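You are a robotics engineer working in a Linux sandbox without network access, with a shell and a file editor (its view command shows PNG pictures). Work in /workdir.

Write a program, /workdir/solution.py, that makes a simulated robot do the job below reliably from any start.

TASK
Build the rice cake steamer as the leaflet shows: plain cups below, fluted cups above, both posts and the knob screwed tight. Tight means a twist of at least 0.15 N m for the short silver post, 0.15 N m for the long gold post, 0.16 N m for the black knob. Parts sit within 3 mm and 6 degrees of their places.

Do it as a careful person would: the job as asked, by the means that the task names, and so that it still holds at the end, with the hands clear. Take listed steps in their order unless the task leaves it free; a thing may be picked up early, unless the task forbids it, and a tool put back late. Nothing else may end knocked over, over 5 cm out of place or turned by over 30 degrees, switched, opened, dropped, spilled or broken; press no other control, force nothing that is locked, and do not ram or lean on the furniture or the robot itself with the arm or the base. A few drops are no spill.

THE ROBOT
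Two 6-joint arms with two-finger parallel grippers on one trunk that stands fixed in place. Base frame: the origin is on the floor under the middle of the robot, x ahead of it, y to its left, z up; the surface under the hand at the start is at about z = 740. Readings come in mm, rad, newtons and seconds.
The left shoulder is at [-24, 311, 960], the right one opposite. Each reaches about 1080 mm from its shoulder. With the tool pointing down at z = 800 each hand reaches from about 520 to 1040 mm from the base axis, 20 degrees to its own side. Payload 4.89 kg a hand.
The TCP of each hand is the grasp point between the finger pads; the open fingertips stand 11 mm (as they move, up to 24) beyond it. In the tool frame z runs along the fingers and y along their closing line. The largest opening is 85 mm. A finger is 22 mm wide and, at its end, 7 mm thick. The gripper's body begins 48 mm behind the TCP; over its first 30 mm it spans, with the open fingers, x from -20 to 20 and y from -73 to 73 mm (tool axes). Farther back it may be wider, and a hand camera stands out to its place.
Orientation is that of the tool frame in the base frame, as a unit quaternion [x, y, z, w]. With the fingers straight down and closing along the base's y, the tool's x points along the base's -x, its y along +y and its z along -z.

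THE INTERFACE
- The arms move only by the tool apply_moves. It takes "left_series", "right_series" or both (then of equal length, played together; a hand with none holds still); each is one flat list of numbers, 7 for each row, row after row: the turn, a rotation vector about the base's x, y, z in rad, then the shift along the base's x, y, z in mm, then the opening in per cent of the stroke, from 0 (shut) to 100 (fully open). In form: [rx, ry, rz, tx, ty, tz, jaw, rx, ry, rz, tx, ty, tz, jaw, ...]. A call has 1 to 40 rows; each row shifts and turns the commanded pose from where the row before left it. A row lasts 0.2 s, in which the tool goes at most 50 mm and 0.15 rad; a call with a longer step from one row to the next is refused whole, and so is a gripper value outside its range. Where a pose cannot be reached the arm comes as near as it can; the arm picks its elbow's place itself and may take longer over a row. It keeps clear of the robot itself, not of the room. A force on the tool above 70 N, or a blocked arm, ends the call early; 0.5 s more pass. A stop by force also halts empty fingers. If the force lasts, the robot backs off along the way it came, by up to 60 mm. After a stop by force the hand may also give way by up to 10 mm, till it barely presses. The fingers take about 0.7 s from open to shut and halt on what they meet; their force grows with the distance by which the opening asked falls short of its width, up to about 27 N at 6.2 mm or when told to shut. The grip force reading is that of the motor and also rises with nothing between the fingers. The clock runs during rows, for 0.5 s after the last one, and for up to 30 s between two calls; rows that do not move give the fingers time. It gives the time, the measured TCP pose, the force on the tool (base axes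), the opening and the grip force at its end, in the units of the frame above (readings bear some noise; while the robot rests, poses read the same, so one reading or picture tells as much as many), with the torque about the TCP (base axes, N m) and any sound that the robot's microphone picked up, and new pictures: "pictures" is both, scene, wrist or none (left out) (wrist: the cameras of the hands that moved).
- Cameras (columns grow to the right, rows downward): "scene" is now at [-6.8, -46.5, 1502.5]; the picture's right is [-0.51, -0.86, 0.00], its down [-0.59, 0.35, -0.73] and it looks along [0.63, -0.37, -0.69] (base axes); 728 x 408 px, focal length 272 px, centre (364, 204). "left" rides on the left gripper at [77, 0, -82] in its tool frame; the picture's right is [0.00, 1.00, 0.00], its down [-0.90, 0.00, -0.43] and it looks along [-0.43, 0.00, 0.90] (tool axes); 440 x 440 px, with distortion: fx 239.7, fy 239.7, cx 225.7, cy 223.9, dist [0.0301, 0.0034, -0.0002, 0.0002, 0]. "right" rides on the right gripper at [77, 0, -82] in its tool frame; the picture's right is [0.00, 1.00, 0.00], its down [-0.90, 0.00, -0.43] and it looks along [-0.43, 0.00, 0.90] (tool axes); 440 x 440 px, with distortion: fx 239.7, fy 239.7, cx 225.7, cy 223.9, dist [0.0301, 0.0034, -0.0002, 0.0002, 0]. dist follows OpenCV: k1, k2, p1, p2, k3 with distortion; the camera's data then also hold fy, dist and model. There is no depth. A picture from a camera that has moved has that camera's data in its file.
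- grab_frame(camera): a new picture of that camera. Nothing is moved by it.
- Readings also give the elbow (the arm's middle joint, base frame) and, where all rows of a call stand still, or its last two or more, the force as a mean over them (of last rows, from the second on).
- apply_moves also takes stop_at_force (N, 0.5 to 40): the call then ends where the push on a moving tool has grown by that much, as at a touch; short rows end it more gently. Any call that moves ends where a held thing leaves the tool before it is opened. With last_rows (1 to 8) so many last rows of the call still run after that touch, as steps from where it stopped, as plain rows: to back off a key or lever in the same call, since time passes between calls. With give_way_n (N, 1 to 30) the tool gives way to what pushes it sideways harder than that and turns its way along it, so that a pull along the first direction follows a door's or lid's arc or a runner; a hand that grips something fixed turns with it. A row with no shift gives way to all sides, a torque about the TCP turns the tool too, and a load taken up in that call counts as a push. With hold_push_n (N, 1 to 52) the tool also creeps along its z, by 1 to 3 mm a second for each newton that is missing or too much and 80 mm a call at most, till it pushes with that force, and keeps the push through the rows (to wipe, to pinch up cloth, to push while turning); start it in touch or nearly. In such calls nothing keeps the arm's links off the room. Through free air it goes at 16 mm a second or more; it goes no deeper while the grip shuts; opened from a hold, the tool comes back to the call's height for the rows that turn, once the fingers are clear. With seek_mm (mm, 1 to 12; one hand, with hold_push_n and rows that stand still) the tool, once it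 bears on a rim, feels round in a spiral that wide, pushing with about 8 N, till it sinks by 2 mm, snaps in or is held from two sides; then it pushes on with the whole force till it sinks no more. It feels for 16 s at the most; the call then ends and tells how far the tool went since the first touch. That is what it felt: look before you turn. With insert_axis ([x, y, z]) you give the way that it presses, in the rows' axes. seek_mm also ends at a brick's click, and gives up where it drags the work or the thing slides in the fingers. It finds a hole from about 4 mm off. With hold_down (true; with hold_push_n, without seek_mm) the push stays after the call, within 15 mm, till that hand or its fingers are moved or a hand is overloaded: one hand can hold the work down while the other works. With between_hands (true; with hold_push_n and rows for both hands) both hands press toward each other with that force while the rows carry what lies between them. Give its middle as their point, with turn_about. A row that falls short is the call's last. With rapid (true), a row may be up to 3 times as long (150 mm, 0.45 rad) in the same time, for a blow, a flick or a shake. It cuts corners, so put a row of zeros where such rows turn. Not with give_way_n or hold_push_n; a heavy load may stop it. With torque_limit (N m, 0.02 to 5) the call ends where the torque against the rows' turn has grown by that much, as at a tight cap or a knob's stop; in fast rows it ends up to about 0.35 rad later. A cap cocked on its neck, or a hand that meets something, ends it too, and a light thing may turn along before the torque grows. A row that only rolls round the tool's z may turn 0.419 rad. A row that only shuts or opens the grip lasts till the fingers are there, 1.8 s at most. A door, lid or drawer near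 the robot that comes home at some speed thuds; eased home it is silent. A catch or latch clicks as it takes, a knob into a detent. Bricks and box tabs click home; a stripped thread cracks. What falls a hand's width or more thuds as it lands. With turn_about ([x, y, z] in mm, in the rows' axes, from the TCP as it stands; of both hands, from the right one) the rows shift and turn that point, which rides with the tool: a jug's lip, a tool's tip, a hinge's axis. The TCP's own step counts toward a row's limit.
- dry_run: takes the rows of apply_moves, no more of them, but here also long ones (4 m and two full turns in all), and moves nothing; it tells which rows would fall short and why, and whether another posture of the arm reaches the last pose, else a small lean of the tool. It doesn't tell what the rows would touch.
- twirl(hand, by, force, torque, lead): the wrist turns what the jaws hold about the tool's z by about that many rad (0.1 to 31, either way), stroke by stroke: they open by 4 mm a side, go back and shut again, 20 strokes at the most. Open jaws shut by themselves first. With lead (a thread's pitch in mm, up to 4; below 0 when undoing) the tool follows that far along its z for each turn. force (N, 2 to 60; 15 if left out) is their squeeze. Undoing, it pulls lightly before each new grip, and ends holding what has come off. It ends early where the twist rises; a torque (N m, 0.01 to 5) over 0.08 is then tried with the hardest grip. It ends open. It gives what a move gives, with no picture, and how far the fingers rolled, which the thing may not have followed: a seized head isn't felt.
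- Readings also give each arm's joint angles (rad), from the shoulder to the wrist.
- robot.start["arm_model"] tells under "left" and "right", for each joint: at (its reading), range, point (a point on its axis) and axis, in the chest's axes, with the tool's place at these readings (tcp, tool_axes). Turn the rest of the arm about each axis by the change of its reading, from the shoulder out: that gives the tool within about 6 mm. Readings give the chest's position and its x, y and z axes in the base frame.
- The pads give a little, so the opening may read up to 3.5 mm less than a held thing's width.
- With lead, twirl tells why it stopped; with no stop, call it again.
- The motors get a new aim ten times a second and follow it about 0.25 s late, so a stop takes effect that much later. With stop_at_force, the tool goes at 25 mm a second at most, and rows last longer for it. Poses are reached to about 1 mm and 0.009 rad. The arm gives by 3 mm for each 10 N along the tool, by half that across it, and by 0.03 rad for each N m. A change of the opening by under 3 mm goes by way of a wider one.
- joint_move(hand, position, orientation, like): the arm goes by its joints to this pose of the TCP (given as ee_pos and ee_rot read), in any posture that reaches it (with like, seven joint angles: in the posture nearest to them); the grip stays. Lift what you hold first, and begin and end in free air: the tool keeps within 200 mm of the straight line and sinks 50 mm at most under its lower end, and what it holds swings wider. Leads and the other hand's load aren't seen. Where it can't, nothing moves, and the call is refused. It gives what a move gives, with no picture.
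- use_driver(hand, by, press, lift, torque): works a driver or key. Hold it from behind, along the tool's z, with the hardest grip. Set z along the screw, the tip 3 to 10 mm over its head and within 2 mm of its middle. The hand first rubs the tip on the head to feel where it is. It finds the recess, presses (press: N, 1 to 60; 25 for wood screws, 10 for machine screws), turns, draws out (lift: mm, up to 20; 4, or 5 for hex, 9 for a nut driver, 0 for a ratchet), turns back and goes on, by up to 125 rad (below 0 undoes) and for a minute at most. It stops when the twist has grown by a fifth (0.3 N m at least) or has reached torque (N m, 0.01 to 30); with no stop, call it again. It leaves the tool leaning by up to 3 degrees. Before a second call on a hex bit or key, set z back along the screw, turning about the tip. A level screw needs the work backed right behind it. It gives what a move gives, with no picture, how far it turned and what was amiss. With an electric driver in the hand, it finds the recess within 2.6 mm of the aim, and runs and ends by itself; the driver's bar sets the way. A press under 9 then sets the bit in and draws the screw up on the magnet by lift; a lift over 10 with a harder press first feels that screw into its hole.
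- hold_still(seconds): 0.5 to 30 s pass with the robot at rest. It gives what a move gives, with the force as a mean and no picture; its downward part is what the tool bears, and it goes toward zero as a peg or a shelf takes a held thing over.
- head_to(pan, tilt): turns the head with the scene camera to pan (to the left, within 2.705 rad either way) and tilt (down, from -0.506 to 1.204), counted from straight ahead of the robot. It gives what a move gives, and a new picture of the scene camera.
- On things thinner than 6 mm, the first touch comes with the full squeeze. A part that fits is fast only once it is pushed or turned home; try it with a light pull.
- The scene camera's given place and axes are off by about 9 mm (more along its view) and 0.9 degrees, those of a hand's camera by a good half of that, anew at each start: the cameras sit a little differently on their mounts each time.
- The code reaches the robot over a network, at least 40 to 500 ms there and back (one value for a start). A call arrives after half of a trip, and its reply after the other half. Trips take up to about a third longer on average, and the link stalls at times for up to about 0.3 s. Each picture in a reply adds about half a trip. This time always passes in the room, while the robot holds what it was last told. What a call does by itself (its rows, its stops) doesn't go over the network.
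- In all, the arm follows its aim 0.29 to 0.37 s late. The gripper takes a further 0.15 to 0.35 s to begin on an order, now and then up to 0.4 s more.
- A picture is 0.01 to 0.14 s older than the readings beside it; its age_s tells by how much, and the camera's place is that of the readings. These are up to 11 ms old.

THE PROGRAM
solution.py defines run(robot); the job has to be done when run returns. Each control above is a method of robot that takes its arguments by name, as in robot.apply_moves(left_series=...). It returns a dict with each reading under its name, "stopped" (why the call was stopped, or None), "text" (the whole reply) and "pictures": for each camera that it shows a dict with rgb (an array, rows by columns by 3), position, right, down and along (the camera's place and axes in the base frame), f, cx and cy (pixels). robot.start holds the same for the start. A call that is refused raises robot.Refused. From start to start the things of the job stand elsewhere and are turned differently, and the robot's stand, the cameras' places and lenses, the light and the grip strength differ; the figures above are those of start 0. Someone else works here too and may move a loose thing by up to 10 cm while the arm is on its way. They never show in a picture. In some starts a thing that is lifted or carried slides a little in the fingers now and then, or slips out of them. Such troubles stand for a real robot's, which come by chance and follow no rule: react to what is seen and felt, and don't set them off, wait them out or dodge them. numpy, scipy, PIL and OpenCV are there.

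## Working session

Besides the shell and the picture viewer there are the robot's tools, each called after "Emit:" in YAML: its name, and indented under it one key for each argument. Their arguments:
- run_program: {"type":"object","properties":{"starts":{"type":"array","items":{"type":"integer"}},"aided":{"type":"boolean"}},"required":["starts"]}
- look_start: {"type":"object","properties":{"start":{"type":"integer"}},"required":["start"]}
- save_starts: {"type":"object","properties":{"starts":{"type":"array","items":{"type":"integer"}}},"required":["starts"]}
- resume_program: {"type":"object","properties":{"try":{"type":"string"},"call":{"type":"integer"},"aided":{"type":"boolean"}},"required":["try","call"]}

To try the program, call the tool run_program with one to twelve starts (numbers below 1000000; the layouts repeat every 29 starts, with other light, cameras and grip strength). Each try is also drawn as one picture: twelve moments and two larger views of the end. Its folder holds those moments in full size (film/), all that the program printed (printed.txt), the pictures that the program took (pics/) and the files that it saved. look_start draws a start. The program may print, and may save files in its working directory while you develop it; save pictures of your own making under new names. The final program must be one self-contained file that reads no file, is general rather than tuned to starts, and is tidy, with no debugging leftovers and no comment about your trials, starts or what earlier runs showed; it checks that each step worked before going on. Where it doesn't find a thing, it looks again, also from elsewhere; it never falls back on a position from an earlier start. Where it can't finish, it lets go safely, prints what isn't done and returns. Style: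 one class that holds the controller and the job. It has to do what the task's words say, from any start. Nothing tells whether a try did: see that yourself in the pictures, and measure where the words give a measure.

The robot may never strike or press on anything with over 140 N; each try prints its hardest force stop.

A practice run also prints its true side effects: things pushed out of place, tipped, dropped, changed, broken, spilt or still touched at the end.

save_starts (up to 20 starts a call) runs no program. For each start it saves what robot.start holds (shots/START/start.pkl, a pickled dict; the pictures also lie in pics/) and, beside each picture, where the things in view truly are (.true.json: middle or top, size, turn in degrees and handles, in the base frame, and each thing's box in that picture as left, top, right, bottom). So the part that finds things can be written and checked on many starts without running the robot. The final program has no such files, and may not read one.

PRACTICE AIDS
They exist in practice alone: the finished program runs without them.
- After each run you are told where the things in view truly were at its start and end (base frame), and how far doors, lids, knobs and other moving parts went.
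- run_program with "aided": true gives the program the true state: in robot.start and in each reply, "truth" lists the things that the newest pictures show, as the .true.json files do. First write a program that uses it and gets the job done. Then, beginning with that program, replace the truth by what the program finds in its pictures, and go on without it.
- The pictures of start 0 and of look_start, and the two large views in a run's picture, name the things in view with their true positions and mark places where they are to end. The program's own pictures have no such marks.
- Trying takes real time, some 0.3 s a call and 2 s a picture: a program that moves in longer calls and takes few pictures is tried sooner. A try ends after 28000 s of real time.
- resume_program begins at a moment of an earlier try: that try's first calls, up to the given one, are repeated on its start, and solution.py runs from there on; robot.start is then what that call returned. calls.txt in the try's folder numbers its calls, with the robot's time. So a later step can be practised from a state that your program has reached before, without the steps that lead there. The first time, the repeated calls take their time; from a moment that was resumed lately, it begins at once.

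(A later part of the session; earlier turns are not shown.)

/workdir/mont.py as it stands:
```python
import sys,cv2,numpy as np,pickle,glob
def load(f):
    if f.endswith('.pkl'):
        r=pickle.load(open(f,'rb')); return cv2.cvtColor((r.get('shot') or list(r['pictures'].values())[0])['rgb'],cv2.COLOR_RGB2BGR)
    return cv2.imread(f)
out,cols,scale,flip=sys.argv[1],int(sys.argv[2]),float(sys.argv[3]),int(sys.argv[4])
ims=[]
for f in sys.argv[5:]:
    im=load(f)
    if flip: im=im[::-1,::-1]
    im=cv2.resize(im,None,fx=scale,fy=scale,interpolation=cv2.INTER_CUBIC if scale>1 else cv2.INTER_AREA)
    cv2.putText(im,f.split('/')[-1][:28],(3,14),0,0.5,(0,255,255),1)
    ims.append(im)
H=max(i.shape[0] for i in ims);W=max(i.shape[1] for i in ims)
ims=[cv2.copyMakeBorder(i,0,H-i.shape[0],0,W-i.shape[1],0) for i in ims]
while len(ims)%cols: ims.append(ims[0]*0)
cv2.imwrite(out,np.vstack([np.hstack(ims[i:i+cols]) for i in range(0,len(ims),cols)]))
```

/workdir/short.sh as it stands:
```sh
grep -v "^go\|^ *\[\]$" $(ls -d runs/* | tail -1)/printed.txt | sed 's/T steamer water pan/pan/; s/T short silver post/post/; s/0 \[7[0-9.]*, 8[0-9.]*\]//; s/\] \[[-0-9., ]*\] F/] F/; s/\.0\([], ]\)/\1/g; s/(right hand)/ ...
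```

```bash
cd /workdir; f() { sed -n "/^  #$2 /,/^  #$3 /p" runs/$1/log.txt | grep -v "fit inspect" | sed 's/ Tz=.* w=/ w=/; s/q7=[-0-9.]*//; s/ t=[0-9.]*//; s/the force on the tool changed.*/touch/; s/(right hand)//' | cut -c1-150; }; f 026_start4 158 175; echo; f 026_start4 203 222
```

```text
  #158 move<travel rows=21  p=[745.8, -529.5, 853.6] F=[0.0, 0.0, 0.1] w=36.3 g=0.1  
  #159 shift<pluck rows=29 {'stop_at_force': 2.5} p=[746.3, -529.8, 809.5] F=[0.0, 0.5, 0.2] w=36.3 g=0.0  ["stopped in row 25 : touch
  #160 shift<pluck rows=2  p=[745.6, -530.5, 812.7] F=[0.3, -0.2, -0.8] w=36.3 g=0.1  
  #161 grip<pluck rows=1  p=[745.6, -530.5, 812.6] F=[-0.6, 0.2, 0.7] w=58.1 g=0.0  
  #162 shift<close_at rows=4 {'stop_at_force': 4} p=[746.1, -529.4, 804.1] F=[-0.9, 0.7, 1.1] w=58.1 g=0.0  
  #163 grip<close_at rows=1  p=[745.6, -529.0, 806.8] F=[-1.8, 2.4, 5.5] w=11.1 g=38.6  
  #164 grip<pluck rows=1  p=[745.5, -529.0, 806.9] F=[0.3, 0.2, 0.0] w=36.1 g=0.1  
  #165 move<travel rows=22  p=[808.6, -522.2, 939.0] F=[-0.3, 0.0, -0.1] w=85.2 g=0.1  
166 fit find_stack 1.00 d 2.89 grow 0.26 err [ 0.6 -0.2]
166 holes 2.64 -0.21
166 TAKEOUT plain cup [ 745.2 -544.4]
  #167 move<travel rows=22  p=[744.1, -545.1, 854.9] F=[0.3, -0.2, -0.6] w=36.1 g=0.1  
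  #168 shift<pluck rows=29 {'stop_at_force': 2.5} p=[744.5, -544.8, 807.8] F=[-0.3, 1.4, 0.9] w=36.3 g=0.8  ["stopped in row 26 : touch
  #169 shift<pluck rows=2  p=[744.5, -545.0, 811.2] F=[-0.2, 0.0, -0.2] w=35.8 g=0.1  
  #170 grip<pluck rows=1  p=[744.5, -545.0, 811.1] F=[1.6, 0.2, -1.0] w=58.1 g=0.1  
  #171 shift<close_at rows=4 {'stop_at_force': 4} p=[744.8, -545.0, 803.0] F=[-0.1, 0.1, 0.0] w=58.1 g=0.0  
  #172 grip<close_at rows=1  p=[744.8, -544.9, 802.6] F=[-0.6, 0.7, 0.1] w=8.6 g=39.0  
  #173 grip<pluck rows=1  p=[744.8, -544.9, 802.7] F=[0.0, 1.3, 0.2] w=35.9 g=0.1  
  #174 move<travel rows=23  p=[809.7, -525.1, 937.7] F=[0.2, 0.8, -0.8] w=85.1 g=0.1  
175 fit find_stack 1.00 d 9.00 grow 0.17 err [-0.  -0.4]
175 holes 2.52 -0.73
  #176 move<travel rows=13  p=[510.6, -423.6, 857.8] F=[-0.2, -0.7, 0.0] w=60.0 g=0.1  
177 fit measure 1.00 d 0.18 grow 0.29
177 measure plain cup [ 512. -422.] err [0.  0.2]
  #178 move<pick rows=4  p=[510.9, -423.3, 794.4] F=[0.1, -0.6, 0.9] w=60.0 g=0.2  
  #179 shift<pick rows=6 {'stop_at_force': 5} p=[511.6, -422.8, 777.8] F=[0.0, -1.0, 0.2] w=60.0 g=0.1  
180 fit measure 1.00 d 0.16 grow 0.10
180 measure plain cup [ 512.  -421.8] err [0.2 0.3]
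  #181 grip<pick rows=1  p=[511.1, -422.5, 778.2] F=[-0.4, -0.1, 0.1] w=44.6 g=38.5  
  #182 shift<pick rows=3  p=[511.2, -422.6, 789.6] F=[0.2, 0.1, -0.9] w=44.6 g=38.4  
  #183 move<travel rows=16  p=[813.7, -544.6, 904.0] F=[1.0, 0.6, -1.2] w=44.6 g=38.4  
184 fit check_hold 0.81 d 0.32 grow 0.00 plain cup tilt 0.40 true 0.05
184 fit bring_over 1.00 d 0.38 grow 0.00
  #185 move<hold_over rows=6  p=[814.2, -544.4, 816.9] F=[0.4, -0.4, -0.9] w=44.6 g=38.5  
  #186 shift<hold_over rows=2  p=[814.7, -543.2, 817.0] F=[0.6, -0.4, -0.1] w=44.6 g=38.8  
  #187 shift<lower rows=10 {'stop_at_force': 3} p=[814.9, -543.3, 800.2] F=[2.9, -0.6, 1.3] w=44.6 g=38.7  
187 lower plain cup -0.50
  #188 grip<let_go rows=1  p=[814.8, -543.2, 800.1] F=[0.0, 0.1, 0.4] w=54.0 g=0.0  
  #189 shift<let_go rows=3  p=[813.9, -542.5, 825.0] F=[0.3, -0.4, -0.5] w=54.0 g=0.1  
  #190 move<travel rows=7  p=[817.1, -529.8, 938.6] F=[-0.2, -0.3, 0.3] w=85.2 g=0.1  
191 fit find_stack 1.00 d 0.20 grow 0.23 err [ 0.9 -0.2]
191 holes -0.10 -0.64
  #192 move<travel rows=12  p=[614.0, -388.3, 857.6] F=[0.3, -0.6, -0.1] w=59.9 g=0.0  
193 fit measure 1.00 d 0.93 grow 0.22
193 measure plain cup [ 616. -388.] err [ 0.1 -0. ]
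  #194 move<pick rows=4  p=[614.4, -388.5, 794.5] F=[0.2, -0.3, 0.4] w=59.9 g=0.2  
  #195 shift<pick rows=6 {'stop_at_force': 5} p=[614.6, -388.3, 777.6] F=[-0.2, -0.2, -1.0] w=59.9 g=0.1  
196 fit measure 1.00 d 0.24 grow 0.08
196 measure plain cup [ 615.1 -388. ] err [0.2 0.2]
  #197 grip<pick rows=1  p=[614.6, -388.3, 777.8] F=[0.4, -0.5, 0.4] w=44.6 g=38.6  
  #198 shift<pick rows=3  p=[614.3, -388.6, 789.8] F=[-0.6, -0.2, 0.2] w=44.6 g=38.8  
  #199 move<travel rows=21  p=[753.8, -551.2, 903.4] F=[-0.3, 0.1, 0.1] w=44.6 g=38.8  
200 fit check_hold 0.67 d 0.47 grow 0.00 plain cup tilt 2.72 true 0.14
200 fit bring_over 1.00 d 0.51 grow 0.00
  #201 move<hold_over rows=6  p=[754.3, -551.1, 817.1] F=[-0.1, -2.0, -0.4] w=44.6 g=39.1  
  #202 shift<lower rows=10 {'stop_at_force': 3} p=[754.4, -550.4, 812.6] F=[0.8, 0.2, 0.5] w=44.6 g=38.5  ["stopped in row 5 : touch
202 lower plain cup 12.30
  #203 shift<place_cup rows=2  p=[754.2, -550.3, 816.1] F=[0.3, 0.2, 0.3] w=44.6 g=38.3  
  #204 shift<lower rows=10 {'stop_at_force': 3} p=[754.0, -550.5, 811.8] F=[0.2, 1.0, -1.2] w=44.6 g=38.9  ["stopped in row 4 : touch
204 lower plain cup 11.50
  #205 shift<place_cup rows=2  p=[755.0, -551.1, 815.3] F=[0.6, -0.1, -0.1] w=44.6 g=38.8  
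  #206 shift<lower rows=9 {'stop_at_force': 3} p=[754.7, -550.5, 810.8] F=[-0.4, 0.2, 0.1] w=44.6 g=38.5  ["stopped in row 5 : touch
206 lower plain cup 10.50
  #207 shift<place_cup rows=2  p=[754.8, -550.6, 814.2] F=[0.2, -0.1, -0.6] w=44.6 g=38.7  
207 WITHDRAW
  #209 shift<withdraw rows=13  p=[754.9, -550.7, 904.9] F=[0.2, 0.0, 0.0] w=44.6 g=38.1  
209 ASIDE plain cup 0.00
  #210 move<travel rows=29  p=[651.9, -409.5, 795.0] F=[0.3, -0.1, -0.5] w=44.6 g=38.0  
  #211 shift<set_aside rows=24 {'stop_at_force': 2.5} p=[651.3, -408.5, 778.1] F=[0.0, 0.2, 0.8] w=44.6 g=38.7  ["stopped in row 11 : touch
  #212 grip<let_go rows=1  p=[651.3, -408.5, 778.1] F=[-0.4, 0.2, -0.6] w=54.2 g=0.0  
  #213 shift<let_go rows=4  p=[651.0, -408.8, 812.6] F=[0.1, -0.5, 0.5] w=54.2 g=0.1  
213 at [ 652. -408.]
  #214 move<travel rows=12  p=[816.9, -530.0, 938.7] F=[-0.3, 0.4, -0.3] w=85.2 g=0.0  
215 fit find_stack 1.00 d 0.69 grow 0.27 err [1.1 0.1]
215 holes 0.07 0.30
215 TAKEOUT plain cup [ 754.6 -551.2]
  #216 move<travel rows=21  p=[754.3, -551.7, 854.0] F=[0.3, -0.9, 0.0] w=35.5 g=0.1  
  #217 shift<pluck rows=29 {'stop_at_force': 2.5} p=[754.2, -551.1, 809.0] F=[-0.9, 0.2, 0.7] w=35.5 g=0.2  ["stopped in row 25 : touch
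  #218 shift<pluck rows=2  p=[753.9, -552.1, 812.7] F=[-0.2, 0.0, -0.4] w=35.5 g=0.3  
  #219 grip<pluck rows=1  p=[753.9, -552.0, 812.8] F=[-0.6, -0.4, -0.3] w=57.5 g=0.0  
  #220 shift<close_at rows=4 {'stop_at_force': 4} p=[753.9, -551.7, 804.4] F=[0.1, 0.9, -0.5] w=57.5 g=0.0  
  #221 grip<close_at rows=1  p=[754.1, -551.8, 806.1] F=[-1.3, 0.4, 4.9] w=7.4 g=38.8  
  #222 grip<pluck rows=1  p=[754.4, -551.8, 807.1] F=[0.2, 0.6, 0.5] w=36.0 g=0.0  
  #223 move<travel rows=22  p=[817.0, -530.7, 938.0] F=[0.0, 0.7, 0.3] w=84.9 g=0.0  
224 fit find_stack 0.31 d 10.73 grow -1.00 err [-5.9 -0.7]
  #225 move<travel rows=3  p=[828.8, -538.2, 939.0] F=[-0.3, 1.1, -0.1] w=84.9 g=0.1  
226 fit find_stack 1.00 d 0.35 grow 0.27 err [0.2 0.4]
226 holes 3.53 -0.23
  #227 move<travel rows=11  p=[651.8, -408.3, 858.0] F=[-0.2, 0.2, -0.1] w=60.1 g=0.1  
228 fit measure 1.00 d 0.82 grow 0.17
228 measure plain cup [ 652. -408.] err [0.5 0.4]
  #229 move<pick rows=4  p=[651.3, -409.2, 795.5] F=[0.2, 0.0, -0.8] w=60.1 g=0.0  
  #230 shift<pick rows=6 {'stop_at_force': 5} p=[650.8, -408.9, 777.7] F=[0.5, 0.1, 0.6] w=60.1 g=0.0  
231 fit measure 1.00 d 0.10 grow 0.10
231 measure plain cup [ 651.5 -408.6] err [0.6 0.3]
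  #232 grip<pick rows=1  p=[650.9, -408.9, 777.9] F=[0.2, 0.6, 0.6] w=44.7 g=38.5  
  #233 shift<pick rows=3  p=[650.9, -409.0, 789.4] F=[-0.3, 1.0, -0.3] w=44.7 g=38.3  
  #234 move<travel rows=22  p=[769.0, -560.8, 903.7] F=[1.0, 0.1, 0.1] w=44.7 g=38.7  
235 fit check_hold 0.82 d 0.66 grow 0.00 plain cup tilt 0.28 true 0.97
235 fit bring_over 1.00 d 0.64 grow 0.00
  #236 move<hold_over rows=6  p=[769.4, -560.8, 817.0] F=[0.2, -0.5, 0.1] w=44.7 g=38.5  
  #237 shift<lower rows=10 {'stop_at_force': 3} p=[769.7, -560.1, 811.6] F=[0.9, 0.5, 1.2] w=44.7 g=38.8  ["stopped in row 5 : touch
237 lower plain cup 11.20
  #238 shift<place_cup rows=2  p=[769.0, -561.2, 814.9] F=[0.2, 0.6, -0.1] w=44.7 g=38.3  
  #239 shift<lower rows=9 {'stop_at_force': 3} p=[769.4, -560.3, 810.9] F=[0.0, -0.1, -0.4] w=44.7 g=38.7  ["stopped in row 4 : touch
239 lower plain cup 10.50
  #240 shift<place_cup rows=2  p=[769.4, -560.3, 814.4] F=[0.6, 0.1, 0.1] w=44.7 g=38.4  
  #241 shift<lower rows=9 {'stop_at_force': 3} p=[769.8, -560.3, 810.9] F=[-0.3, 0.3, -0.1] w=44.7 g=38.6  ["stopped in row 4 : touch
241 lower plain cup 10.50
  #242 shift<place_cup rows=2  p=[769.6, -560.2, 814.0] F=[0.6, -0.5, -0.4] w=44.7 g=38.5  
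242 WITHDRAW
  #244 shift<withdraw rows=13  p=[769.2, -560.6, 903.8] F=[0.8, -0.8, 0.2] w=44.7 g=38.2  
244 ASIDE plain cup 0.00
  #245 move<travel rows=28  p=[659.5, -421.3, 794.4] F=[-0.6, -0.2, 0.2] w=44.7 g=38.8  
  #246 shift<set_aside rows=24 {'stop_at_force': 2.5} p=[659.3, -420.3, 777.7] F=[-0.1, 0.8, 0.9] w=44.7 g=38.5  ["stopped in row 12 : touch
  #247 grip<let_go rows=1  p=[659.3, -420.2, 777.7] F=[0.3, -0.2, -0.6] w=53.9 g=0.1  
  #248 shift<let_go rows=4  p=[658.8, -420.1, 812.5] F=[0.0, 0.0, -0.5] w=53.9 g=0.1  
248 at [ 660. -420.]
  #249 move<travel rows=12  p=[828.6, -538.0, 939.5] F=[0.8, 0.4, 0.2] w=85.1 g=0.1  
250 fit find_stack 1.00 d 0.66 grow 0.30 err [ 0.1 -0.2]
250 holes 0.25 -0.49
250 TAKEOUT plain cup [ 769.7 -561.1]
  #251 move<travel rows=21  p=[768.6, -562.5, 854.2] F=[-0.5, 0.1, 0.3] w=36.3 g=0.1  
  #252 shift<pluck rows=29 {'stop_at_force': 2.5} p=[769.2, -561.2, 808.9] F=[-0.3, 0.3, 0.7] w=36.3 g=0.1  ["stopped in row 24 : touch
  #253 shift<pluck rows=2  p=[769.8, -562.0, 812.2] F=[-0.8, 0.2, -0.1] w=36.3 g=0.0  
  #254 grip<pluck rows=1  p=[769.8, -562.0, 812.1] F=[0.8, -0.5, 0.7] w=58.7 g=0.1  
  #255 shift<close_at rows=4 {'stop_at_force': 4} p=[769.5, -561.6, 803.9] F=[-1.2, -0.1, -0.3] w=58.7 g=0.1  
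  #256 grip<close_at rows=1  p=[769.3, -561.0, 806.3] F=[-3.1, 2.3, 4.5] w=6.8 g=38.7  
  #257 grip<pluck rows=1  p=[769.2, -561.0, 806.3] F=[0.7, 0.5, -0.4] w=36.2 g=0.0  
  #258 move<travel rows=21  p=[829.2, -539.6, 939.2] F=[-0.1, -0.1, -1.0] w=84.7 g=0.1  
259 fit find_stack 1.00 d 1.99 grow 0.22 err [-0.1 -0.2]
259 holes 16.41 0.11
  #260 move<travel rows=11  p=[659.0, -421.0, 858.3] F=[0.1, 0.2, 0.1] w=59.7 g=0.1  
261 fit measure 1.00 d 0.45 grow 0.19
261 measure plain cup [ 660. -420.] err [-0.4  0.1]
  #262 move<pick rows=4  p=[659.0, -420.8, 794.7] F=[-0.4, 0.3, -1.0] w=59.7 g=0.1  
  #263 shift<pick rows=6 {'stop_at_force': 5} p=[658.6, -421.0, 777.7] F=[-0.8, -1.0, 0.4] w=59.7 g=0.1  
264 fit measure 1.00 d 0.25 grow 0.01
264 measure plain cup [ 659.6 -419.9] err [-0.7 -0. ]
  #265 grip<pick rows=1  p=[658.6, -421.0, 778.1] F=[-0.3, -0.5, 0.5] w=44.5 g=38.7  
  #266 shift<pick rows=3  p=[659.0, -420.8, 789.4] F=[0.1, -0.8, 0.5] w=44.5 g=38.9  
  #267 move<travel rows=19  p=[783.0, -568.4, 904.8] F=[-0.4, 0.4, 0.2] w=44.5 g=38.6  
268 fit check_hold 0.78 d 0.89 grow 0.00 plain cup tilt 1.10 true 0.31
268 fit bring_over 1.00 d 0.55 grow 0.00
  #269 move<hold_over rows=6  p=[783.3, -568.5, 816.6] F=[-0.3, 0.0, -0.4] w=44.5 g=38.4  
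  #270 shift<hold_over rows=2  p=[783.9, -567.7, 816.7] F=[0.1, -0.2, -0.4] w=44.5 g=38.5  
  #271 shift<lower rows=10 {'stop_at_force': 3} p=[783.6, -567.2, 812.7] F=[-0.1, 0.2, -0.1] w=44.5 g=38.6  ["stopped in row 5 : touch
271 lower plain cup 12.10
  #272 shift<place_cup rows=2  p=[783.5, -567.3, 815.8] F=[0.1, 0.0, 0.0] w=44.5 g=39.0  
  #273 shift<lower rows=9 {'stop_at_force': 3} p=[783.5, -566.8, 812.0] F=[-0.1, 0.5, 0.9] w=44.5 g=38.8  ["stopped in row 5 : touch
273 lower plain cup 11.40
  #274 shift<place_cup rows=2  p=[784.5, -567.5, 815.2] F=[-0.5, -0.6, 0.0] w=44.5 g=38.8  
  #275 shift<lower rows=9 {'stop_at_force': 3} p=[784.0, -566.8, 812.6] F=[0.2, 0.4, -0.6] w=44.5 g=38.7  ["stopped in row 4 : touch
275 lower plain cup 12.00
  #276 shift<place_cup rows=2  p=[783.5, -567.5, 815.8] F=[-1.2, -1.0, 0.0] w=44.5 g=38.4  
276 WITHDRAW
  #278 shift<withdraw rows=13  p=[783.3, -567.6, 903.9] F=[0.4, 0.2, 0.4] w=44.5 g=38.4  
278 ASIDE plain cup 0.00
  #279 move<travel rows=25  p=[659.6, -421.6, 794.1] F=[-0.8, 0.0, 0.2] w=44.5 g=38.9  
  #280 shift<set_aside rows=24 {'stop_at_force': 2.5} p=[659.3, -421.7, 778.4] F=[-0.2, -1.1, 1.0] w=44.5 g=38.4  ["stopped in row 12 : touch
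  #281 grip<let_go rows=1  p=[658.7, -421.0, 778.4] F=[-0.8, 0.2, 0.2] w=54.0 g=0.0  
  #282 shift<let_go rows=4  p=[658.8, -421.2, 814.5] F=[0.7, 0.0, -0.5] w=54.0 g=0.0  
282 at [ 660. -420.]
  #283 move<travel rows=12  p=[829.6, -542.4, 938.7] F=[-0.7, 0.7, -0.1] w=85.0 g=0.0  
284 fit find_stack 1.00 d 0.26 grow 0.30 err [ 0.2 -0.3]
284 holes -0.00 0.11
284 TAKEOUT plain cup [ 783.9 -567.7]
  #285 move<travel rows=17  p=[783.6, -568.4, 854.6] F=[0.8, -0.3, -0.3] w=35.3 g=0.0  
  #286 shift<pluck rows=29 {'stop_at_force': 2.5} p=[783.5, -568.6, 809.4] F=[0.2, 0.2, -0.6] w=35.3 g=0.1  ["stopped in row 24 : touch
  #287 shift<pluck rows=2  p=[783.7, -568.6, 812.5] F=[-0.1, -1.4, -1.2] w=35.3 g=0.1  
  #288 grip<pluck rows=1  p=[783.7, -568.6, 812.5] F=[0.1, -0.8, 0.3] w=57.7 g=0.1  
  #289 shift<close_at rows=4 {'stop_at_force': 4} p=[783.7, -568.8, 804.4] F=[0.0, -0.3, -1.2] w=57.7 g=0.1  
  #290 grip<close_at rows=1  p=[784.5, -569.0, 809.3] F=[-1.8, 0.2, 3.3] w=6.6 g=35.5  ['stopped in row 1 : the held thing left the tool; the commande
  #291 grip<pluck rows=1  p=[784.6, -568.7, 808.7] F=[0.3, 0.4, 0.6] w=35.9 g=0.0  
  #292 move<travel rows=18  p=[830.4, -540.6, 937.9] F=[-0.1, -0.5, 0.0] w=84.9 g=0.0  
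293 fit find_stack 0.26 d 11.89 grow -1.34 err [6.  3.3]
  #294 move<travel rows=3  p=[815.9, -535.3, 937.8] F=[-0.3, -1.3, -0.2] w=84.9 g=0.1  
295 fit find_stack 1.00 d 0.78 grow 0.30 err [ 0.  -0.1]
295 holes -7.37 -0.53
  #296 move<travel rows=10  p=[661.0, -420.2, 857.5] F=[-0.3, 0.1, -0.4] w=60.1 g=0.0  
297 fit measure 1.00 d 1.39 grow 0.23
297 measure plain cup [ 660. -422.] err [ 0. -0.]
  #298 move<pick rows=4  p=[659.5, -420.2, 794.8] F=[0.6, -0.5, -0.7] w=60.1 g=0.1  
  #299 shift<pick rows=6 {'stop_at_force': 5} p=[659.5, -420.4, 777.8] F=[-0.4, 0.7, -0.9] w=60.1 g=0.1  
300 fit measure 1.00 d 0.32 grow 0.04
300 measure plain cup [ 659. -421.] err [-0.3  0.1]
  #301 grip<pick rows=1  p=[659.5, -420.3, 778.1] F=[0.1, -0.2, 0.8] w=44.3 g=38.7  
  #302 shift<pick rows=3  p=[659.6, -420.1, 790.0] F=[0.0, 0.1, -0.5] w=44.3 g=38.8  
  #303 move<travel rows=22  p=[763.2, -560.8, 903.9] F=[0.4, -0.2, -1.0] w=44.3 g=39.2  
304 fit bring_over 1.00 d 0.42 grow 0.00
  #305 move<hold_over rows=6  p=[764.6, -560.6, 817.1] F=[-0.4, -0.4, 0.3] w=44.3 g=38.8  
  #306 shift<hold_over rows=2  p=[762.7, -561.8, 817.4] F=[0.3, -0.4, -0.4] w=44.3 g=38.4  
  #307 shift<lower rows=10 {'stop_at_force': 3} p=[762.8, -561.2, 812.9] F=[-0.2, 0.3, -0.9] w=44.3 g=38.9  ["stopped in row 5 : touch
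307 lower plain cup 12.30
  #308 shift<place_cup rows=2  p=[762.9, -561.2, 816.4] F=[0.0, 0.6, -0.6] w=44.3 g=38.3  
  #309 shift<lower rows=10 {'stop_at_force': 3} p=[763.1, -560.9, 812.4] F=[-0.2, 0.4, 0.6] w=44.3 g=38.9  ["stopped in row 5 : touch
309 lower plain cup 11.80
  #310 shift<place_cup rows=2  p=[762.7, -561.6, 815.6] F=[0.7, -1.3, -0.2] w=44.3 g=38.7  
  #311 shift<lower rows=9 {'stop_at_force': 3} p=[762.9, -560.9, 812.3] F=[0.0, 0.4, -0.5] w=44.3 g=38.7  ["stopped in row 4 : touch
311 lower plain cup 11.70
  #312 shift<place_cup rows=2  p=[763.6, -561.5, 815.4] F=[-0.1, 0.2, 0.2] w=44.3 g=39.1  
312 WITHDRAW
  #314 shift<withdraw rows=13  p=[762.9, -561.7, 904.2] F=[-0.4, 0.6, -0.7] w=44.3 g=38.9  
314 ASIDE plain cup 0.01
  #315 move<travel rows=27  p=[652.3, -407.8, 793.9] F=[-0.4, 0.7, -0.2] w=44.3 g=38.5  
  #316 shift<set_aside rows=24 {'stop_at_force': 2.5} p=[651.8, -408.6, 778.5] F=[0.3, -0.2, -0.1] w=44.3 g=38.0  ["stopped in row 12 : touch
  #317 grip<let_go rows=1  p=[651.8, -408.6, 778.5] F=[-1.2, 0.4, 0.7] w=54.3 g=0.1  
  #318 shift<let_go rows=4  p=[651.3, -408.4, 813.1] F=[0.0, 0.2, -0.5] w=54.3 g=0.0  
318 at [ 652. -408.]
  #319 move<travel rows=12  p=[815.7, -536.4, 939.3] F=[0.5, -0.4, -0.1] w=84.7 g=0.0  
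320 fit find_stack 1.00 d 0.21 grow 0.28 err [-0.2 -0.2]
320 holes 0.05 -0.57
320 TAKEOUT plain cup [ 763.1 -561.1]
  #321 move<travel rows=19  p=[763.2, -561.5, 854.0] F=[-0.2, -0.7, -0.2] w=36.3 g=0.0  
  #322 shift<pluck rows=29 {'stop_at_force': 2.5} p=[763.3, -561.7, 808.6] F=[-0.4, 0.6, 0.2] w=36.3 g=0.2  ["stopped in row 25 : touch
  #323 shift<pluck rows=2  p=[763.4, -561.6, 811.7] F=[-0.4, 0.7, 0.5] w=36.3 g=0.1  
  #324 grip<pluck rows=1  p=[763.4, -561.6, 811.7] F=[-0.1, 0.7, -0.2] w=58.0 g=0.1  
  #325 shift<close_at rows=4 {'stop_at_force': 4} p=[763.4, -561.6, 803.7] F=[-0.1, 0.4, -0.4] w=58.0 g=0.0  
  #326 grip<close_at rows=1  p=[763.6, -561.5, 805.6] F=[-0.3, 0.7, 4.5] w=7.9 g=38.8  
  #327 grip<pluck rows=1  p=[763.5, -561.4, 805.9] F=[0.4, 0.1, 0.1] w=36.0 g=0.1  
  #328 move<travel rows=20  p=[815.6, -535.8, 938.2] F=[-0.2, -0.1, 0.2] w=84.9 g=0.0  
329 fit find_stack 0.28 d 11.65 grow -1.54 err [5.5 4.9]
  #330 move<travel rows=3  p=[802.1, -534.5, 938.1] F=[0.3, 0.0, 0.3] w=84.9 g=0.0  
331 fit find_stack 1.00 d 1.20 grow 0.19 err [ 0.6 -0.3]
331 holes -2.86 0.29
  #332 move<travel rows=10  p=[651.6, -408.4, 857.3] F=[-0.5, -0.7, -0.6] w=60.4 g=0.0  
333 fit measure 1.00 d 0.86 grow 0.22
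333 measure plain cup [ 652. -408.] err [0.3 0.5]
  #334 move<pick rows=4  p=[651.4, -408.0, 795.0] F=[0.3, 0.4, 0.3] w=60.4 g=0.0  
  #335 shift<pick rows=6 {'stop_at_force': 5} p=[651.1, -408.8, 777.4] F=[0.5, 0.1, -0.3] w=60.4 g=0.0  
336 fit measure 1.00 d 0.41 grow 0.10
336 measure plain cup [ 651.3 -408.5] err [0.7 0.6]
  #337 grip<pick rows=1  p=[651.1, -408.8, 777.6] F=[0.3, -0.8, -0.5] w=45.1 g=38.3  
  #338 shift<pick rows=3  p=[651.0, -408.8, 789.1] F=[0.1, 0.6, 0.7] w=45.1 g=38.6  
  #339 move<travel rows=18  p=[743.8, -552.8, 903.5] F=[-0.8, 0.1, 0.6] w=51.2 g=0.1  ['heard: thud']
  #340 move<travel rows=0 {'seconds': 1.5} p=[743.7, -552.4, 903.4] F=[-0.4, -0.2, 0.0] w=51.2 g=0.2  
341 DROPPED plain cup row 13/26 at [ 718. -511.  904.] R 46.95 filled 2 now [(713, -506, 781, 30, 'R', 51), (806, -539, 773, 0, 'R', 51), (748, -557, 
  #342 move<travel rows=1  p=[743.7, -552.4, 903.4] F=[0.1, 0.2, -0.6] w=0.0 g=30.9  
342 WITHDRAW
  #344 shift<withdraw rows=2  p=[743.7, -552.4, 903.4] F=[0.4, 0.7, -0.4] w=0.0 g=31.0  
  #345 move<travel rows=17  p=[802.0, -533.4, 938.7] F=[0.9, 0.1, -0.2] w=85.3 g=0.1  
346 fit find_stack 1.00 d 0.52 grow 0.24 err [ 0.1 -0.5]
346 STRAY plain cup [ 721.8 -510.6] true [713.0, -506.0, 781.0] 30
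346 TAKEOUT plain cup [ 721.8 -510.6]
  #347 move<travel rows=11  p=[721.9, -511.4, 853.8] F=[-1.0, -0.4, 0.0] w=35.7 g=0.1  
  #348 shift<pluck rows=29 {'stop_at_force': 2.5} p=[721.3, -511.2, 813.6] F=[0.3, 1.3, 0.3] w=35.7 g=0.2  ["stopped in row 22 : touch
  #349 shift<pluck rows=2  p=[721.5, -511.4, 817.0] F=[-0.6, -0.8, -1.0] w=35.7 g=0.0  
  #350 grip<pluck rows=1  p=[721.4, -511.4, 816.9] F=[0.0, 0.1, 0.9] w=57.9 g=0.0  
  #351 shift<close_at rows=4 {'stop_at_force': 4} p=[721.1, -511.0, 808.8] F=[0.1, -0.7, 0.1] w=57.9 g=0.1  
  #352 grip<close_at rows=1  p=[721.2, -511.1, 809.6] F=[0.7, -0.6, 1.3] w=8.2 g=38.7  
  #353 grip<pluck rows=1  p=[721.4, -511.1, 808.5] F=[0.6, 0.6, -0.1] w=35.2 g=0.2  
  #354 move<travel rows=12  p=[801.8, -532.8, 938.6] F=[0.2, -0.1, 0.1] w=85.2 g=0.1  
355 fit find_stack 1.00 d 6.67 grow 0.13 err [ 0.7 -0.9]
355 holes -5.17 -0.54
355 TAKEOUT plain cup [ 716.1 -497. ]
  #356 move<travel rows=9  p=[715.9, -496.7, 854.9] F=[0.2, -0.1, -0.6] w=36.0 g=0.1  
  #357 shift<pluck rows=29 {'stop_at_force': 2.5} p=[715.6, -496.8, 813.4] F=[0.0, 0.9, -0.2] w=36.0 g=0.0  ["stopped in row 23 : touch
  #358 shift<pluck rows=2  p=[716.4, -497.1, 816.8] F=[-0.5, 0.3, -0.1] w=36.0 g=0.0  
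  #359 grip<pluck rows=1  p=[716.4, -497.0, 816.7] F=[-0.4, -0.8, 0.2] w=58.1 g=0.1  
  #360 shift<close_at rows=4 {'stop_at_force': 4} p=[715.2, -497.5, 808.1] F=[-0.1, 0.3, -0.5] w=58.1 g=0.1  
  #361 grip<close_at rows=1  p=[715.7, -497.3, 808.3] F=[-0.2, -0.5, 1.1] w=6.7 g=38.7  
  #362 grip<pluck rows=1  p=[715.7, -497.3, 808.2] F=[0.4, -0.8, 0.4] w=36.1 g=0.1  
362 TAKEOUT plain cup [ 746.2 -550.2]
  #363 move<travel rows=29  p=[746.1, -550.4, 854.3] F=[0.1, 0.2, -0.4] w=36.1 g=0.1  
  #364 shift<pluck rows=29 {'stop_at_force': 2.5} p=[746.5, -550.3, 807.2] F=[-0.7, -0.6, 1.0] w=36.1 g=0.1  ["stopped in row 26 : touch
  #365 shift<pluck rows=2  p=[746.3, -550.4, 810.5] F=[0.4, -0.1, -0.5] w=36.1 g=0.0  
  #366 grip<pluck rows=1  p=[746.3, -550.4, 810.4] F=[0.8, 0.8, -0.9] w=57.9 g=0.0  
  #367 shift<close_at rows=4 {'stop_at_force': 4} p=[746.1, -550.2, 802.5] F=[0.2, 0.8, -0.4] w=57.9 g=0.0  
  #368 grip<close_at rows=1  p=[747.0, -550.1, 806.5] F=[-0.7, 1.0, 7.0] w=0.0 g=29.1  
  #369 grip<pluck rows=1  p=[747.0, -550.2, 806.2] F=[-0.4, -0.4, 1.2] w=35.9 g=0.5  
  #370 move<travel rows=21  p=[805.3, -527.3, 938.6] F=[0.2, -0.4, -0.3] w=84.9 g=0.0  
371 fit find_stack 0.14 d 12.69 grow 0.54 err [ 54.6 -21.9]
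  #372 move<travel rows=3  p=[759.2, -495.5, 938.4] F=[0.5, 1.1, 1.7] w=84.9 g=0.1  
373 fit find_stack 1.00 d 1.02 grow 0.28 err [-0.3  0.3]
373 holes 24.33 0.13
  #374 move<travel rows=12  p=[739.8, -263.7, 857.3] F=[-0.1, 0.2, 0.8] w=60.0 g=0.0  
375 fit measure 1.00 d 0.88 grow 0.21
375 measure plain cup [ 740. -262.] err [-0.4  0.3]
  #376 move<pick rows=4  p=[739.8, -262.3, 794.5] F=[-0.2, -0.1, -0.1] w=60.0 g=0.1  
  #377 shift<pick rows=6 {'stop_at_force': 5} p=[740.4, -262.8, 777.9] F=[-0.4, 0.0, 0.2] w=60.0 g=0.1  
378 fit measure 1.00 d 0.19 grow 0.11
378 measure plain cup [ 740.6 -262.7] err [-0.3  0.2]
  #379 grip<pick rows=1  p=[740.4, -262.8, 778.1] F=[0.0, 0.3, 2.3] w=43.1 g=38.8  
  #380 shift<pick rows=3  p=[739.6, -262.3, 790.2] F=[0.0, 0.1, -0.5] w=43.1 g=38.8  
  #381 move<travel rows=16  p=[720.3, -522.8, 904.0] F=[0.4, -0.4, 0.2] w=43.1 g=38.8  
382 fit bring_over 1.00 d 0.13 grow 0.00
  #383 move<hold_over rows=6  p=[719.5, -522.4, 817.7] F=[-1.0, -0.4, -0.2] w=43.1 g=38.4  
  #384 shift<lower rows=10 {'stop_at_force': 3} p=[720.4, -522.0, 811.5] F=[-0.9, 0.9, 0.7] w=43.1 g=38.5  ["stopped in row 5 : touch
384 lower plain cup 10.90
  #385 shift<place_cup rows=2  p=[719.7, -523.0, 814.4] F=[0.0, 0.5, 0.1] w=43.1 g=38.2  
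  #386 shift<lower rows=9 {'stop_at_force': 3} p=[719.9, -522.6, 811.5] F=[1.6, -0.3, 1.3] w=43.1 g=37.7  ["stopped in row 4 : touch
386 lower plain cup 10.90
  #387 shift<place_cup rows=2  p=[720.8, -523.2, 814.3] F=[0.4, 0.2, -0.9] w=43.1 g=37.9  
  #388 shift<lower rows=9 {'stop_at_force': 3} p=[720.0, -522.9, 811.2] F=[-0.6, 0.7, 0.3] w=43.1 g=37.8  ["stopped in row 4 : touch
388 lower plain cup 10.60
  #389 shift<place_cup rows=2  p=[720.0, -522.9, 814.1] F=[0.1, -0.2, 0.5] w=43.1 g=38.5  
389 WITHDRAW
  #391 shift<withdraw rows=13  p=[721.4, -523.4, 904.4] F=[0.1, 1.0, -0.8] w=43.1 g=38.1  
391 ASIDE plain cup 0.00
  #392 move<travel rows=24  p=[584.6, -383.4, 794.6] F=[0.4, -0.6, 0.2] w=43.1 g=37.9  
  #393 shift<set_aside rows=24 {'stop_at_force': 2.5} p=[583.8, -384.0, 777.9] F=[0.1, 0.1, 1.2] w=43.1 g=37.4  ["stopped in row 12 : touch
  #394 grip<let_go rows=1  p=[583.8, -384.0, 777.9] F=[0.2, 0.0, 0.2] w=52.9 g=0.1  
  #395 shift<let_go rows=4  p=[583.3, -383.8, 812.7] F=[-0.8, -0.2, -0.4] w=52.9 g=0.0  
395 at [ 584. -384.]
  #396 shift<build rows=4  p=[583.8, -383.3, 874.1] F=[-0.3, -0.5, -0.4] w=85.4 g=0.1  
  #397 move<travel rows=11  p=[757.9, -494.2, 939.1] F=[0.6, -0.1, -0.1] w=85.4 g=0.0  
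398 fit find_stack 1.00 d 1.04 grow 0.26 err [0.1 0.4]

  #203 shift<place_cup rows=2  p=[754.2, -550.3, 816.1] F=[0.3, 0.2, 0.3] w=44.6 g=38.3  
  #204 shift<lower rows=10 {'stop_at_force': 3} p=[754.0, -550.5, 811.8] F=[0.2, 1.0, -1.2] w=44.6 g=38.9  ["stopped in row 4 : touch
204 lower plain cup 11.50
  #205 shift<place_cup rows=2  p=[755.0, -551.1, 815.3] F=[0.6, -0.1, -0.1] w=44.6 g=38.8  
  #206 shift<lower rows=9 {'stop_at_force': 3} p=[754.7, -550.5, 810.8] F=[-0.4, 0.2, 0.1] w=44.6 g=38.5  ["stopped in row 5 : touch
206 lower plain cup 10.50
  #207 shift<place_cup rows=2  p=[754.8, -550.6, 814.2] F=[0.2, -0.1, -0.6] w=44.6 g=38.7  
207 WITHDRAW
  #209 shift<withdraw rows=13  p=[754.9, -550.7, 904.9] F=[0.2, 0.0, 0.0] w=44.6 g=38.1  
209 ASIDE plain cup 0.00
  #210 move<travel rows=29  p=[651.9, -409.5, 795.0] F=[0.3, -0.1, -0.5] w=44.6 g=38.0  
  #211 shift<set_aside rows=24 {'stop_at_force': 2.5} p=[651.3, -408.5, 778.1] F=[0.0, 0.2, 0.8] w=44.6 g=38.7  ["stopped in row 11 : touch
  #212 grip<let_go rows=1  p=[651.3, -408.5, 778.1] F=[-0.4, 0.2, -0.6] w=54.2 g=0.0  
  #213 shift<let_go rows=4  p=[651.0, -408.8, 812.6] F=[0.1, -0.5, 0.5] w=54.2 g=0.1  
213 at [ 652. -408.]
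  #214 move<travel rows=12  p=[816.9, -530.0, 938.7] F=[-0.3, 0.4, -0.3] w=85.2 g=0.0  
215 fit find_stack 1.00 d 0.69 grow 0.27 err [1.1 0.1]
215 holes 0.07 0.30
215 TAKEOUT plain cup [ 754.6 -551.2]
  #216 move<travel rows=21  p=[754.3, -551.7, 854.0] F=[0.3, -0.9, 0.0] w=35.5 g=0.1  
  #217 shift<pluck rows=29 {'stop_at_force': 2.5} p=[754.2, -551.1, 809.0] F=[-0.9, 0.2, 0.7] w=35.5 g=0.2  ["stopped in row 25 : touch
  #218 shift<pluck rows=2  p=[753.9, -552.1, 812.7] F=[-0.2, 0.0, -0.4] w=35.5 g=0.3  
  #219 grip<pluck rows=1  p=[753.9, -552.0, 812.8] F=[-0.6, -0.4, -0.3] w=57.5 g=0.0  
  #220 shift<close_at rows=4 {'stop_at_force': 4} p=[753.9, -551.7, 804.4] F=[0.1, 0.9, -0.5] w=57.5 g=0.0  
  #221 grip<close_at rows=1  p=[754.1, -551.8, 806.1] F=[-1.3, 0.4, 4.9] w=7.4 g=38.8  
  #222 grip<pluck rows=1  p=[754.4, -551.8, 807.1] F=[0.2, 0.6, 0.5] w=36.0 g=0.0  
```

```bash
cd /workdir; python3 mont.py /tmp/m.png 4 0.9 1 runs/026_start4/v0157*pkl runs/026_start4/v0166*pkl runs/026_start4/v0215*pkl runs/026_start4/v0284*pkl runs/026_start13/v0425*pkl runs/026_start13/v0492*pkl runs/026_start2/v0105*pkl runs/026_start11/v0330*pkl
```

```text
(no output)
```

View /tmp/m.png

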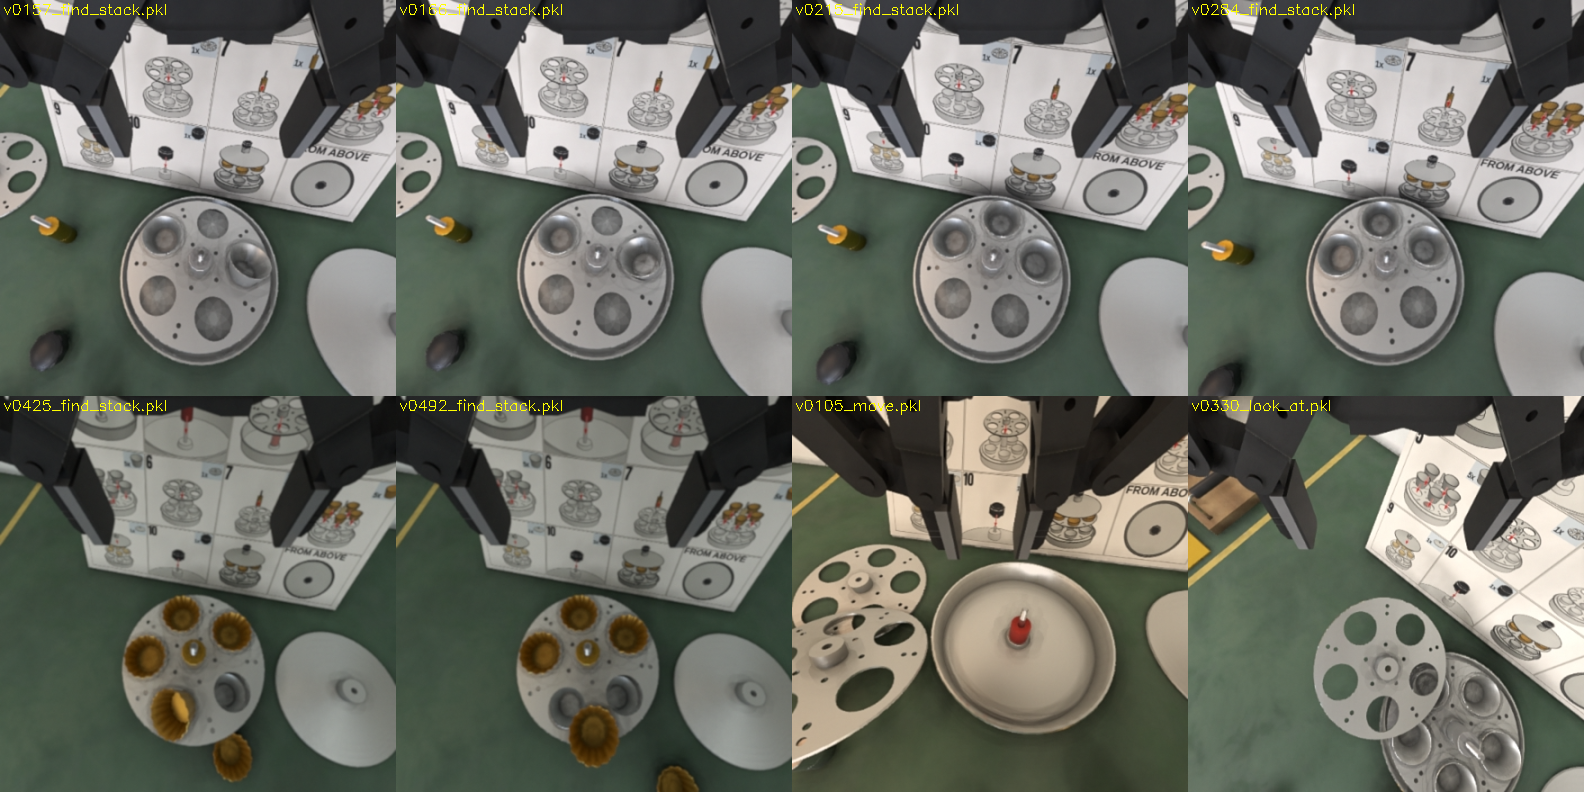

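```bash
cd /workdir; cat > rng.sh <<'E'
# rng.sh run first last
awk -v a=$2 -v b=$3 '{n=$1; sub("#","",n); if (n+0>=a && n+0<=b) print}' runs/$1/log.txt | grep -v "fit inspect\|fit measure" | sed 's/ Tz=.* w=/ w=/; s/ g=.*q7=[-0-9.]*//; s/ t=[0-9.]*//; s/the force on the tool changed.*/touch/; s/(right hand)//; s/rows=[0-9]* *//; s/{.*} //; s/^  //' | cut -c1-${W:-130}
E
bash rng.sh 026_start11 328 350; echo; bash rng.sh 026_start11 592 678 | grep -v "^#.*\(travel\|let_go\|<pick\)" | cut -c1-110 | head -60
```

```text
328 FALLEN plate heaped 0.63 0.00 [ 772. -482.] true [758.0, -483.0, 816.0] 17
#329 move<travel p=[837.0, -486.9, 977.3] F=[-0.4, 0.0, -0.2] w=85.2 
330 FALLEN plate heaped 0.55 0.00 [ 774.6 -485. ] true [758.0, -483.0, 816.0] 17
330 fit stand_up 0.38 d 18.39 grow 0.00
330 PLAN 0.08 0.00 -12.74
#331 move<travel p=[756.9, -485.2, 835.0] F=[-3.8, 0.4, 23.4] w=41.6 
331 WITHDRAW
#333 shift<withdraw p=[755.6, -486.1, 841.4] F=[-0.5, -0.1, -0.4] w=39.6 ['stopped in row 5 : the held thing left the tool; the co
#334 move<travel p=[714.5, -587.2, 940.0] F=[0.0, -0.7, -0.3] w=85.2 
335 fit find_stack 0.89 d 0.08 grow 0.20 err [-0.3  0.3]
#336 move<travel p=[431.9, -731.6, 1047.7] F=[0.7, 0.7, 0.7] w=85.2 
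#338 move<travel p=[575.9, -419.9, 1047.3] F=[-1.4, 0.0, -0.4] w=85.2 
#340 move<travel p=[687.4, -859.0, 1047.2] F=[0.5, -1.0, -0.4] w=85.2 
#342 move<travel p=[822.1, -527.0, 1050.5] F=[0.0, 0.1, 0.3] w=85.2 
#344 move<travel p=[779.7, -157.8, 1047.6] F=[-0.2, -0.2, 0.3] w=85.2 
#346 move<travel p=[917.2, -269.3, 1049.0] F=[1.0, -0.6, -0.6] w=85.2 
347 FALLEN plate heaped 0.65 0.00 [ 770. -482.] true [757.0, -483.0, 815.0] 18
#348 move<travel p=[834.6, -487.3, 978.0] F=[0.5, 0.2, 0.3] w=85.2 
349 FALLEN plate heaped 0.58 0.00 [ 760.  -466.8] true [757.0, -483.0, 815.0] 18
349 fit stand_up 0.40 d 25.41 grow 0.00
349 PLAN 1.18 0.00 -6.04
#350 move<travel p=[754.4, -486.9, 833.4] F=[-0.1, -1.7, 19.2] w=41.9 
350 WITHDRAW

#592 shift<lower p=[680.6, -559.3, 908.6] F=[0.1, 0.2, 0.5] w=25.8 ["stopped in row 18 : touch
592 lower cover -0.21
596 fit find_stack 1.00 d 0.21 grow 0.20 err [-0.6  0.3]
598 measure knob [ 606. -334.] err [0.  0.8]
601 measure knob [ 606.  -334.2] err [-0.3  0.6]
605 fit bring_over 0.90 d 0.56 grow 0.00
#606 move<hold_over p=[681.4, -559.6, 943.3] F=[-0.5, -0.1, -0.4] w=32.6 
#607 shift<lower p=[681.0, -560.2, 938.2] F=[-1.0, 0.5, 1.0] w=32.6 ["stopped in row 6 : touch
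607 lower knob 5.60
#608 put_on_rod<persist p=[681.4, -560.3, 937.8] F=[-1.2, -0.4, 7.2] w=32.4 
#609 put_on_rod<persist p=[682.6, -561.5, 928.7] F=[-1.1, -1.1, 1.2] w=31.8 ['the right tool went since the fi
609 WITHDRAW
#611 shift<withdraw p=[682.8, -561.7, 953.2] F=[0.1, -0.4, 0.0] w=31.8 
611 ASIDE knob -0.00
#613 shift<set_aside p=[581.6, -440.2, 767.9] F=[0.1, -0.7, 0.7] w=31.8 ["stopped in row 12 : touch
615 at [ 580. -440.]
617 FALLEN knob lying 0.85 231.00 [ 582.1 -439.3] true [582.0, -439.0, 755.0] 38
617 PLAN -0.16 0.00 7.88
#619 shift<close_at p=[582.1, -439.1, 770.8] F=[-0.5, -0.2, -0.2] w=49.2 
#620 grip<close_at p=[582.1, -439.1, 770.7] F=[-0.2, 0.1, -0.8] w=33.3 
#621 shift<stand_up p=[582.1, -439.1, 783.2] F=[-0.6, 0.0, -1.1] w=33.3 
621 ASIDE knob 0.00
#623 shift<set_aside p=[599.9, -375.7, 770.9] F=[-0.5, -0.6, 1.1] w=33.3 ["stopped in row 12 : touch
625 at [ 600. -376.]
627 FALLEN knob lying 0.84 239.40 [ 600.7 -376.7] true [600.0, -376.0, 755.0] 38
627 PLAN 1.04 0.61 13.61
#629 shift<close_at p=[595.1, -385.3, 768.0] F=[0.9, -1.0, 0.7] w=48.5 
#630 grip<close_at p=[595.2, -385.3, 768.1] F=[0.6, 0.5, -0.1] w=33.2 
#631 shift<stand_up p=[595.6, -385.2, 779.6] F=[0.3, -0.2, 0.1] w=33.2 
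631 ASIDE knob -0.96
#634 shift<set_aside p=[647.3, -408.2, 767.9] F=[0.0, 0.4, 0.3] w=33.2 ["stopped in row 9 : touch
636 at [ 660. -404.]
636 WITHDRAW
#638 shift<withdraw p=[646.7, -407.6, 951.7] F=[0.8, 0.4, 0.2] w=42.0 
640 fit find_stack 0.99 d 1.41 grow 0.23 err [ 0.  -0.4]
642 measure knob [ 660. -404.] NONE None
646 measure knob [ 644. -402.] [ 643.2 -402.2]
649 measure knob [ 643.2 -402.2] err [-1.7  1.7]
653 fit bring_over 0.90 d 0.51 grow 0.00
#654 move<hold_over p=[678.1, -558.2, 943.6] F=[-0.2, -0.7, 0.0] w=30.4 
#655 shift<lower p=[678.1, -558.4, 934.2] F=[-0.4, -0.3, 1.1] w=30.4 ["stopped in row 7 : touch
655 lower knob 1.60
#656 roll<roll p=[678.3, -559.1, 934.0] F=[0.2, -1.3, 3.5] w=30.4 
#657 grip<regrip p=[678.2, -558.9, 934.1] F=[-0.9, 0.1, 0.2] w=41.3 
#658 roll<roll p=[678.3, -558.5, 931.7] F=[0.0, 0.5, 0.0] w=41.3 
#659 grip<regrip p=[678.3, -558.5, 931.6] F=[0.4, 0.6, 0.2] w=31.5 
#660 roll<roll p=[678.3, -559.0, 931.4] F=[-0.8, 0.4, 4.5] w=31.5 
#661 grip<regrip p=[678.3, -559.0, 931.5] F=[1.0, 0.2, 1.0] w=40.6 
#662 roll<roll p=[678.0, -558.5, 930.0] F=[0.0, -0.6, 0.3] w=40.6 
#663 grip<regrip p=[678.1, -558.5, 930.0] F=[0.5, 0.3, -0.5] w=31.5 
#664 roll<roll p=[678.5, -559.1, 929.8] F=[-0.2, -1.5, 6.0] w=31.5 
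#665 grip<regrip p=[678.5, -559.0, 929.8] F=[0.6, -0.5, 0.3] w=41.1 
#666 roll<roll p=[678.5, -558.6, 929.6] F=[-0.1, 1.0, 0.7] w=41.1 
#667 grip<regrip p=[678.4, -558.3, 929.6] F=[0.8, -0.3, -0.4] w=31.6 
#668 roll<roll p=[678.6, -558.5, 929.5] F=[-0.3, -1.4, 4.2] w=31.6 
#669 grip<regrip p=[678.5, -558.4, 929.6] F=[-0.9, -0.9, 0.8] w=41.2 ['heard: thud']
#670 roll<roll p=[678.6, -558.1, 928.5] F=[-0.4, -0.8, 1.0] w=41.2 
#671 grip<regrip p=[677.7, -558.7, 928.7] F=[-0.8, 0.3, -0.4] w=5.6 
671 NOT TIGHT knob 19.10 z 1.69 []
673 WITHDRAW
```

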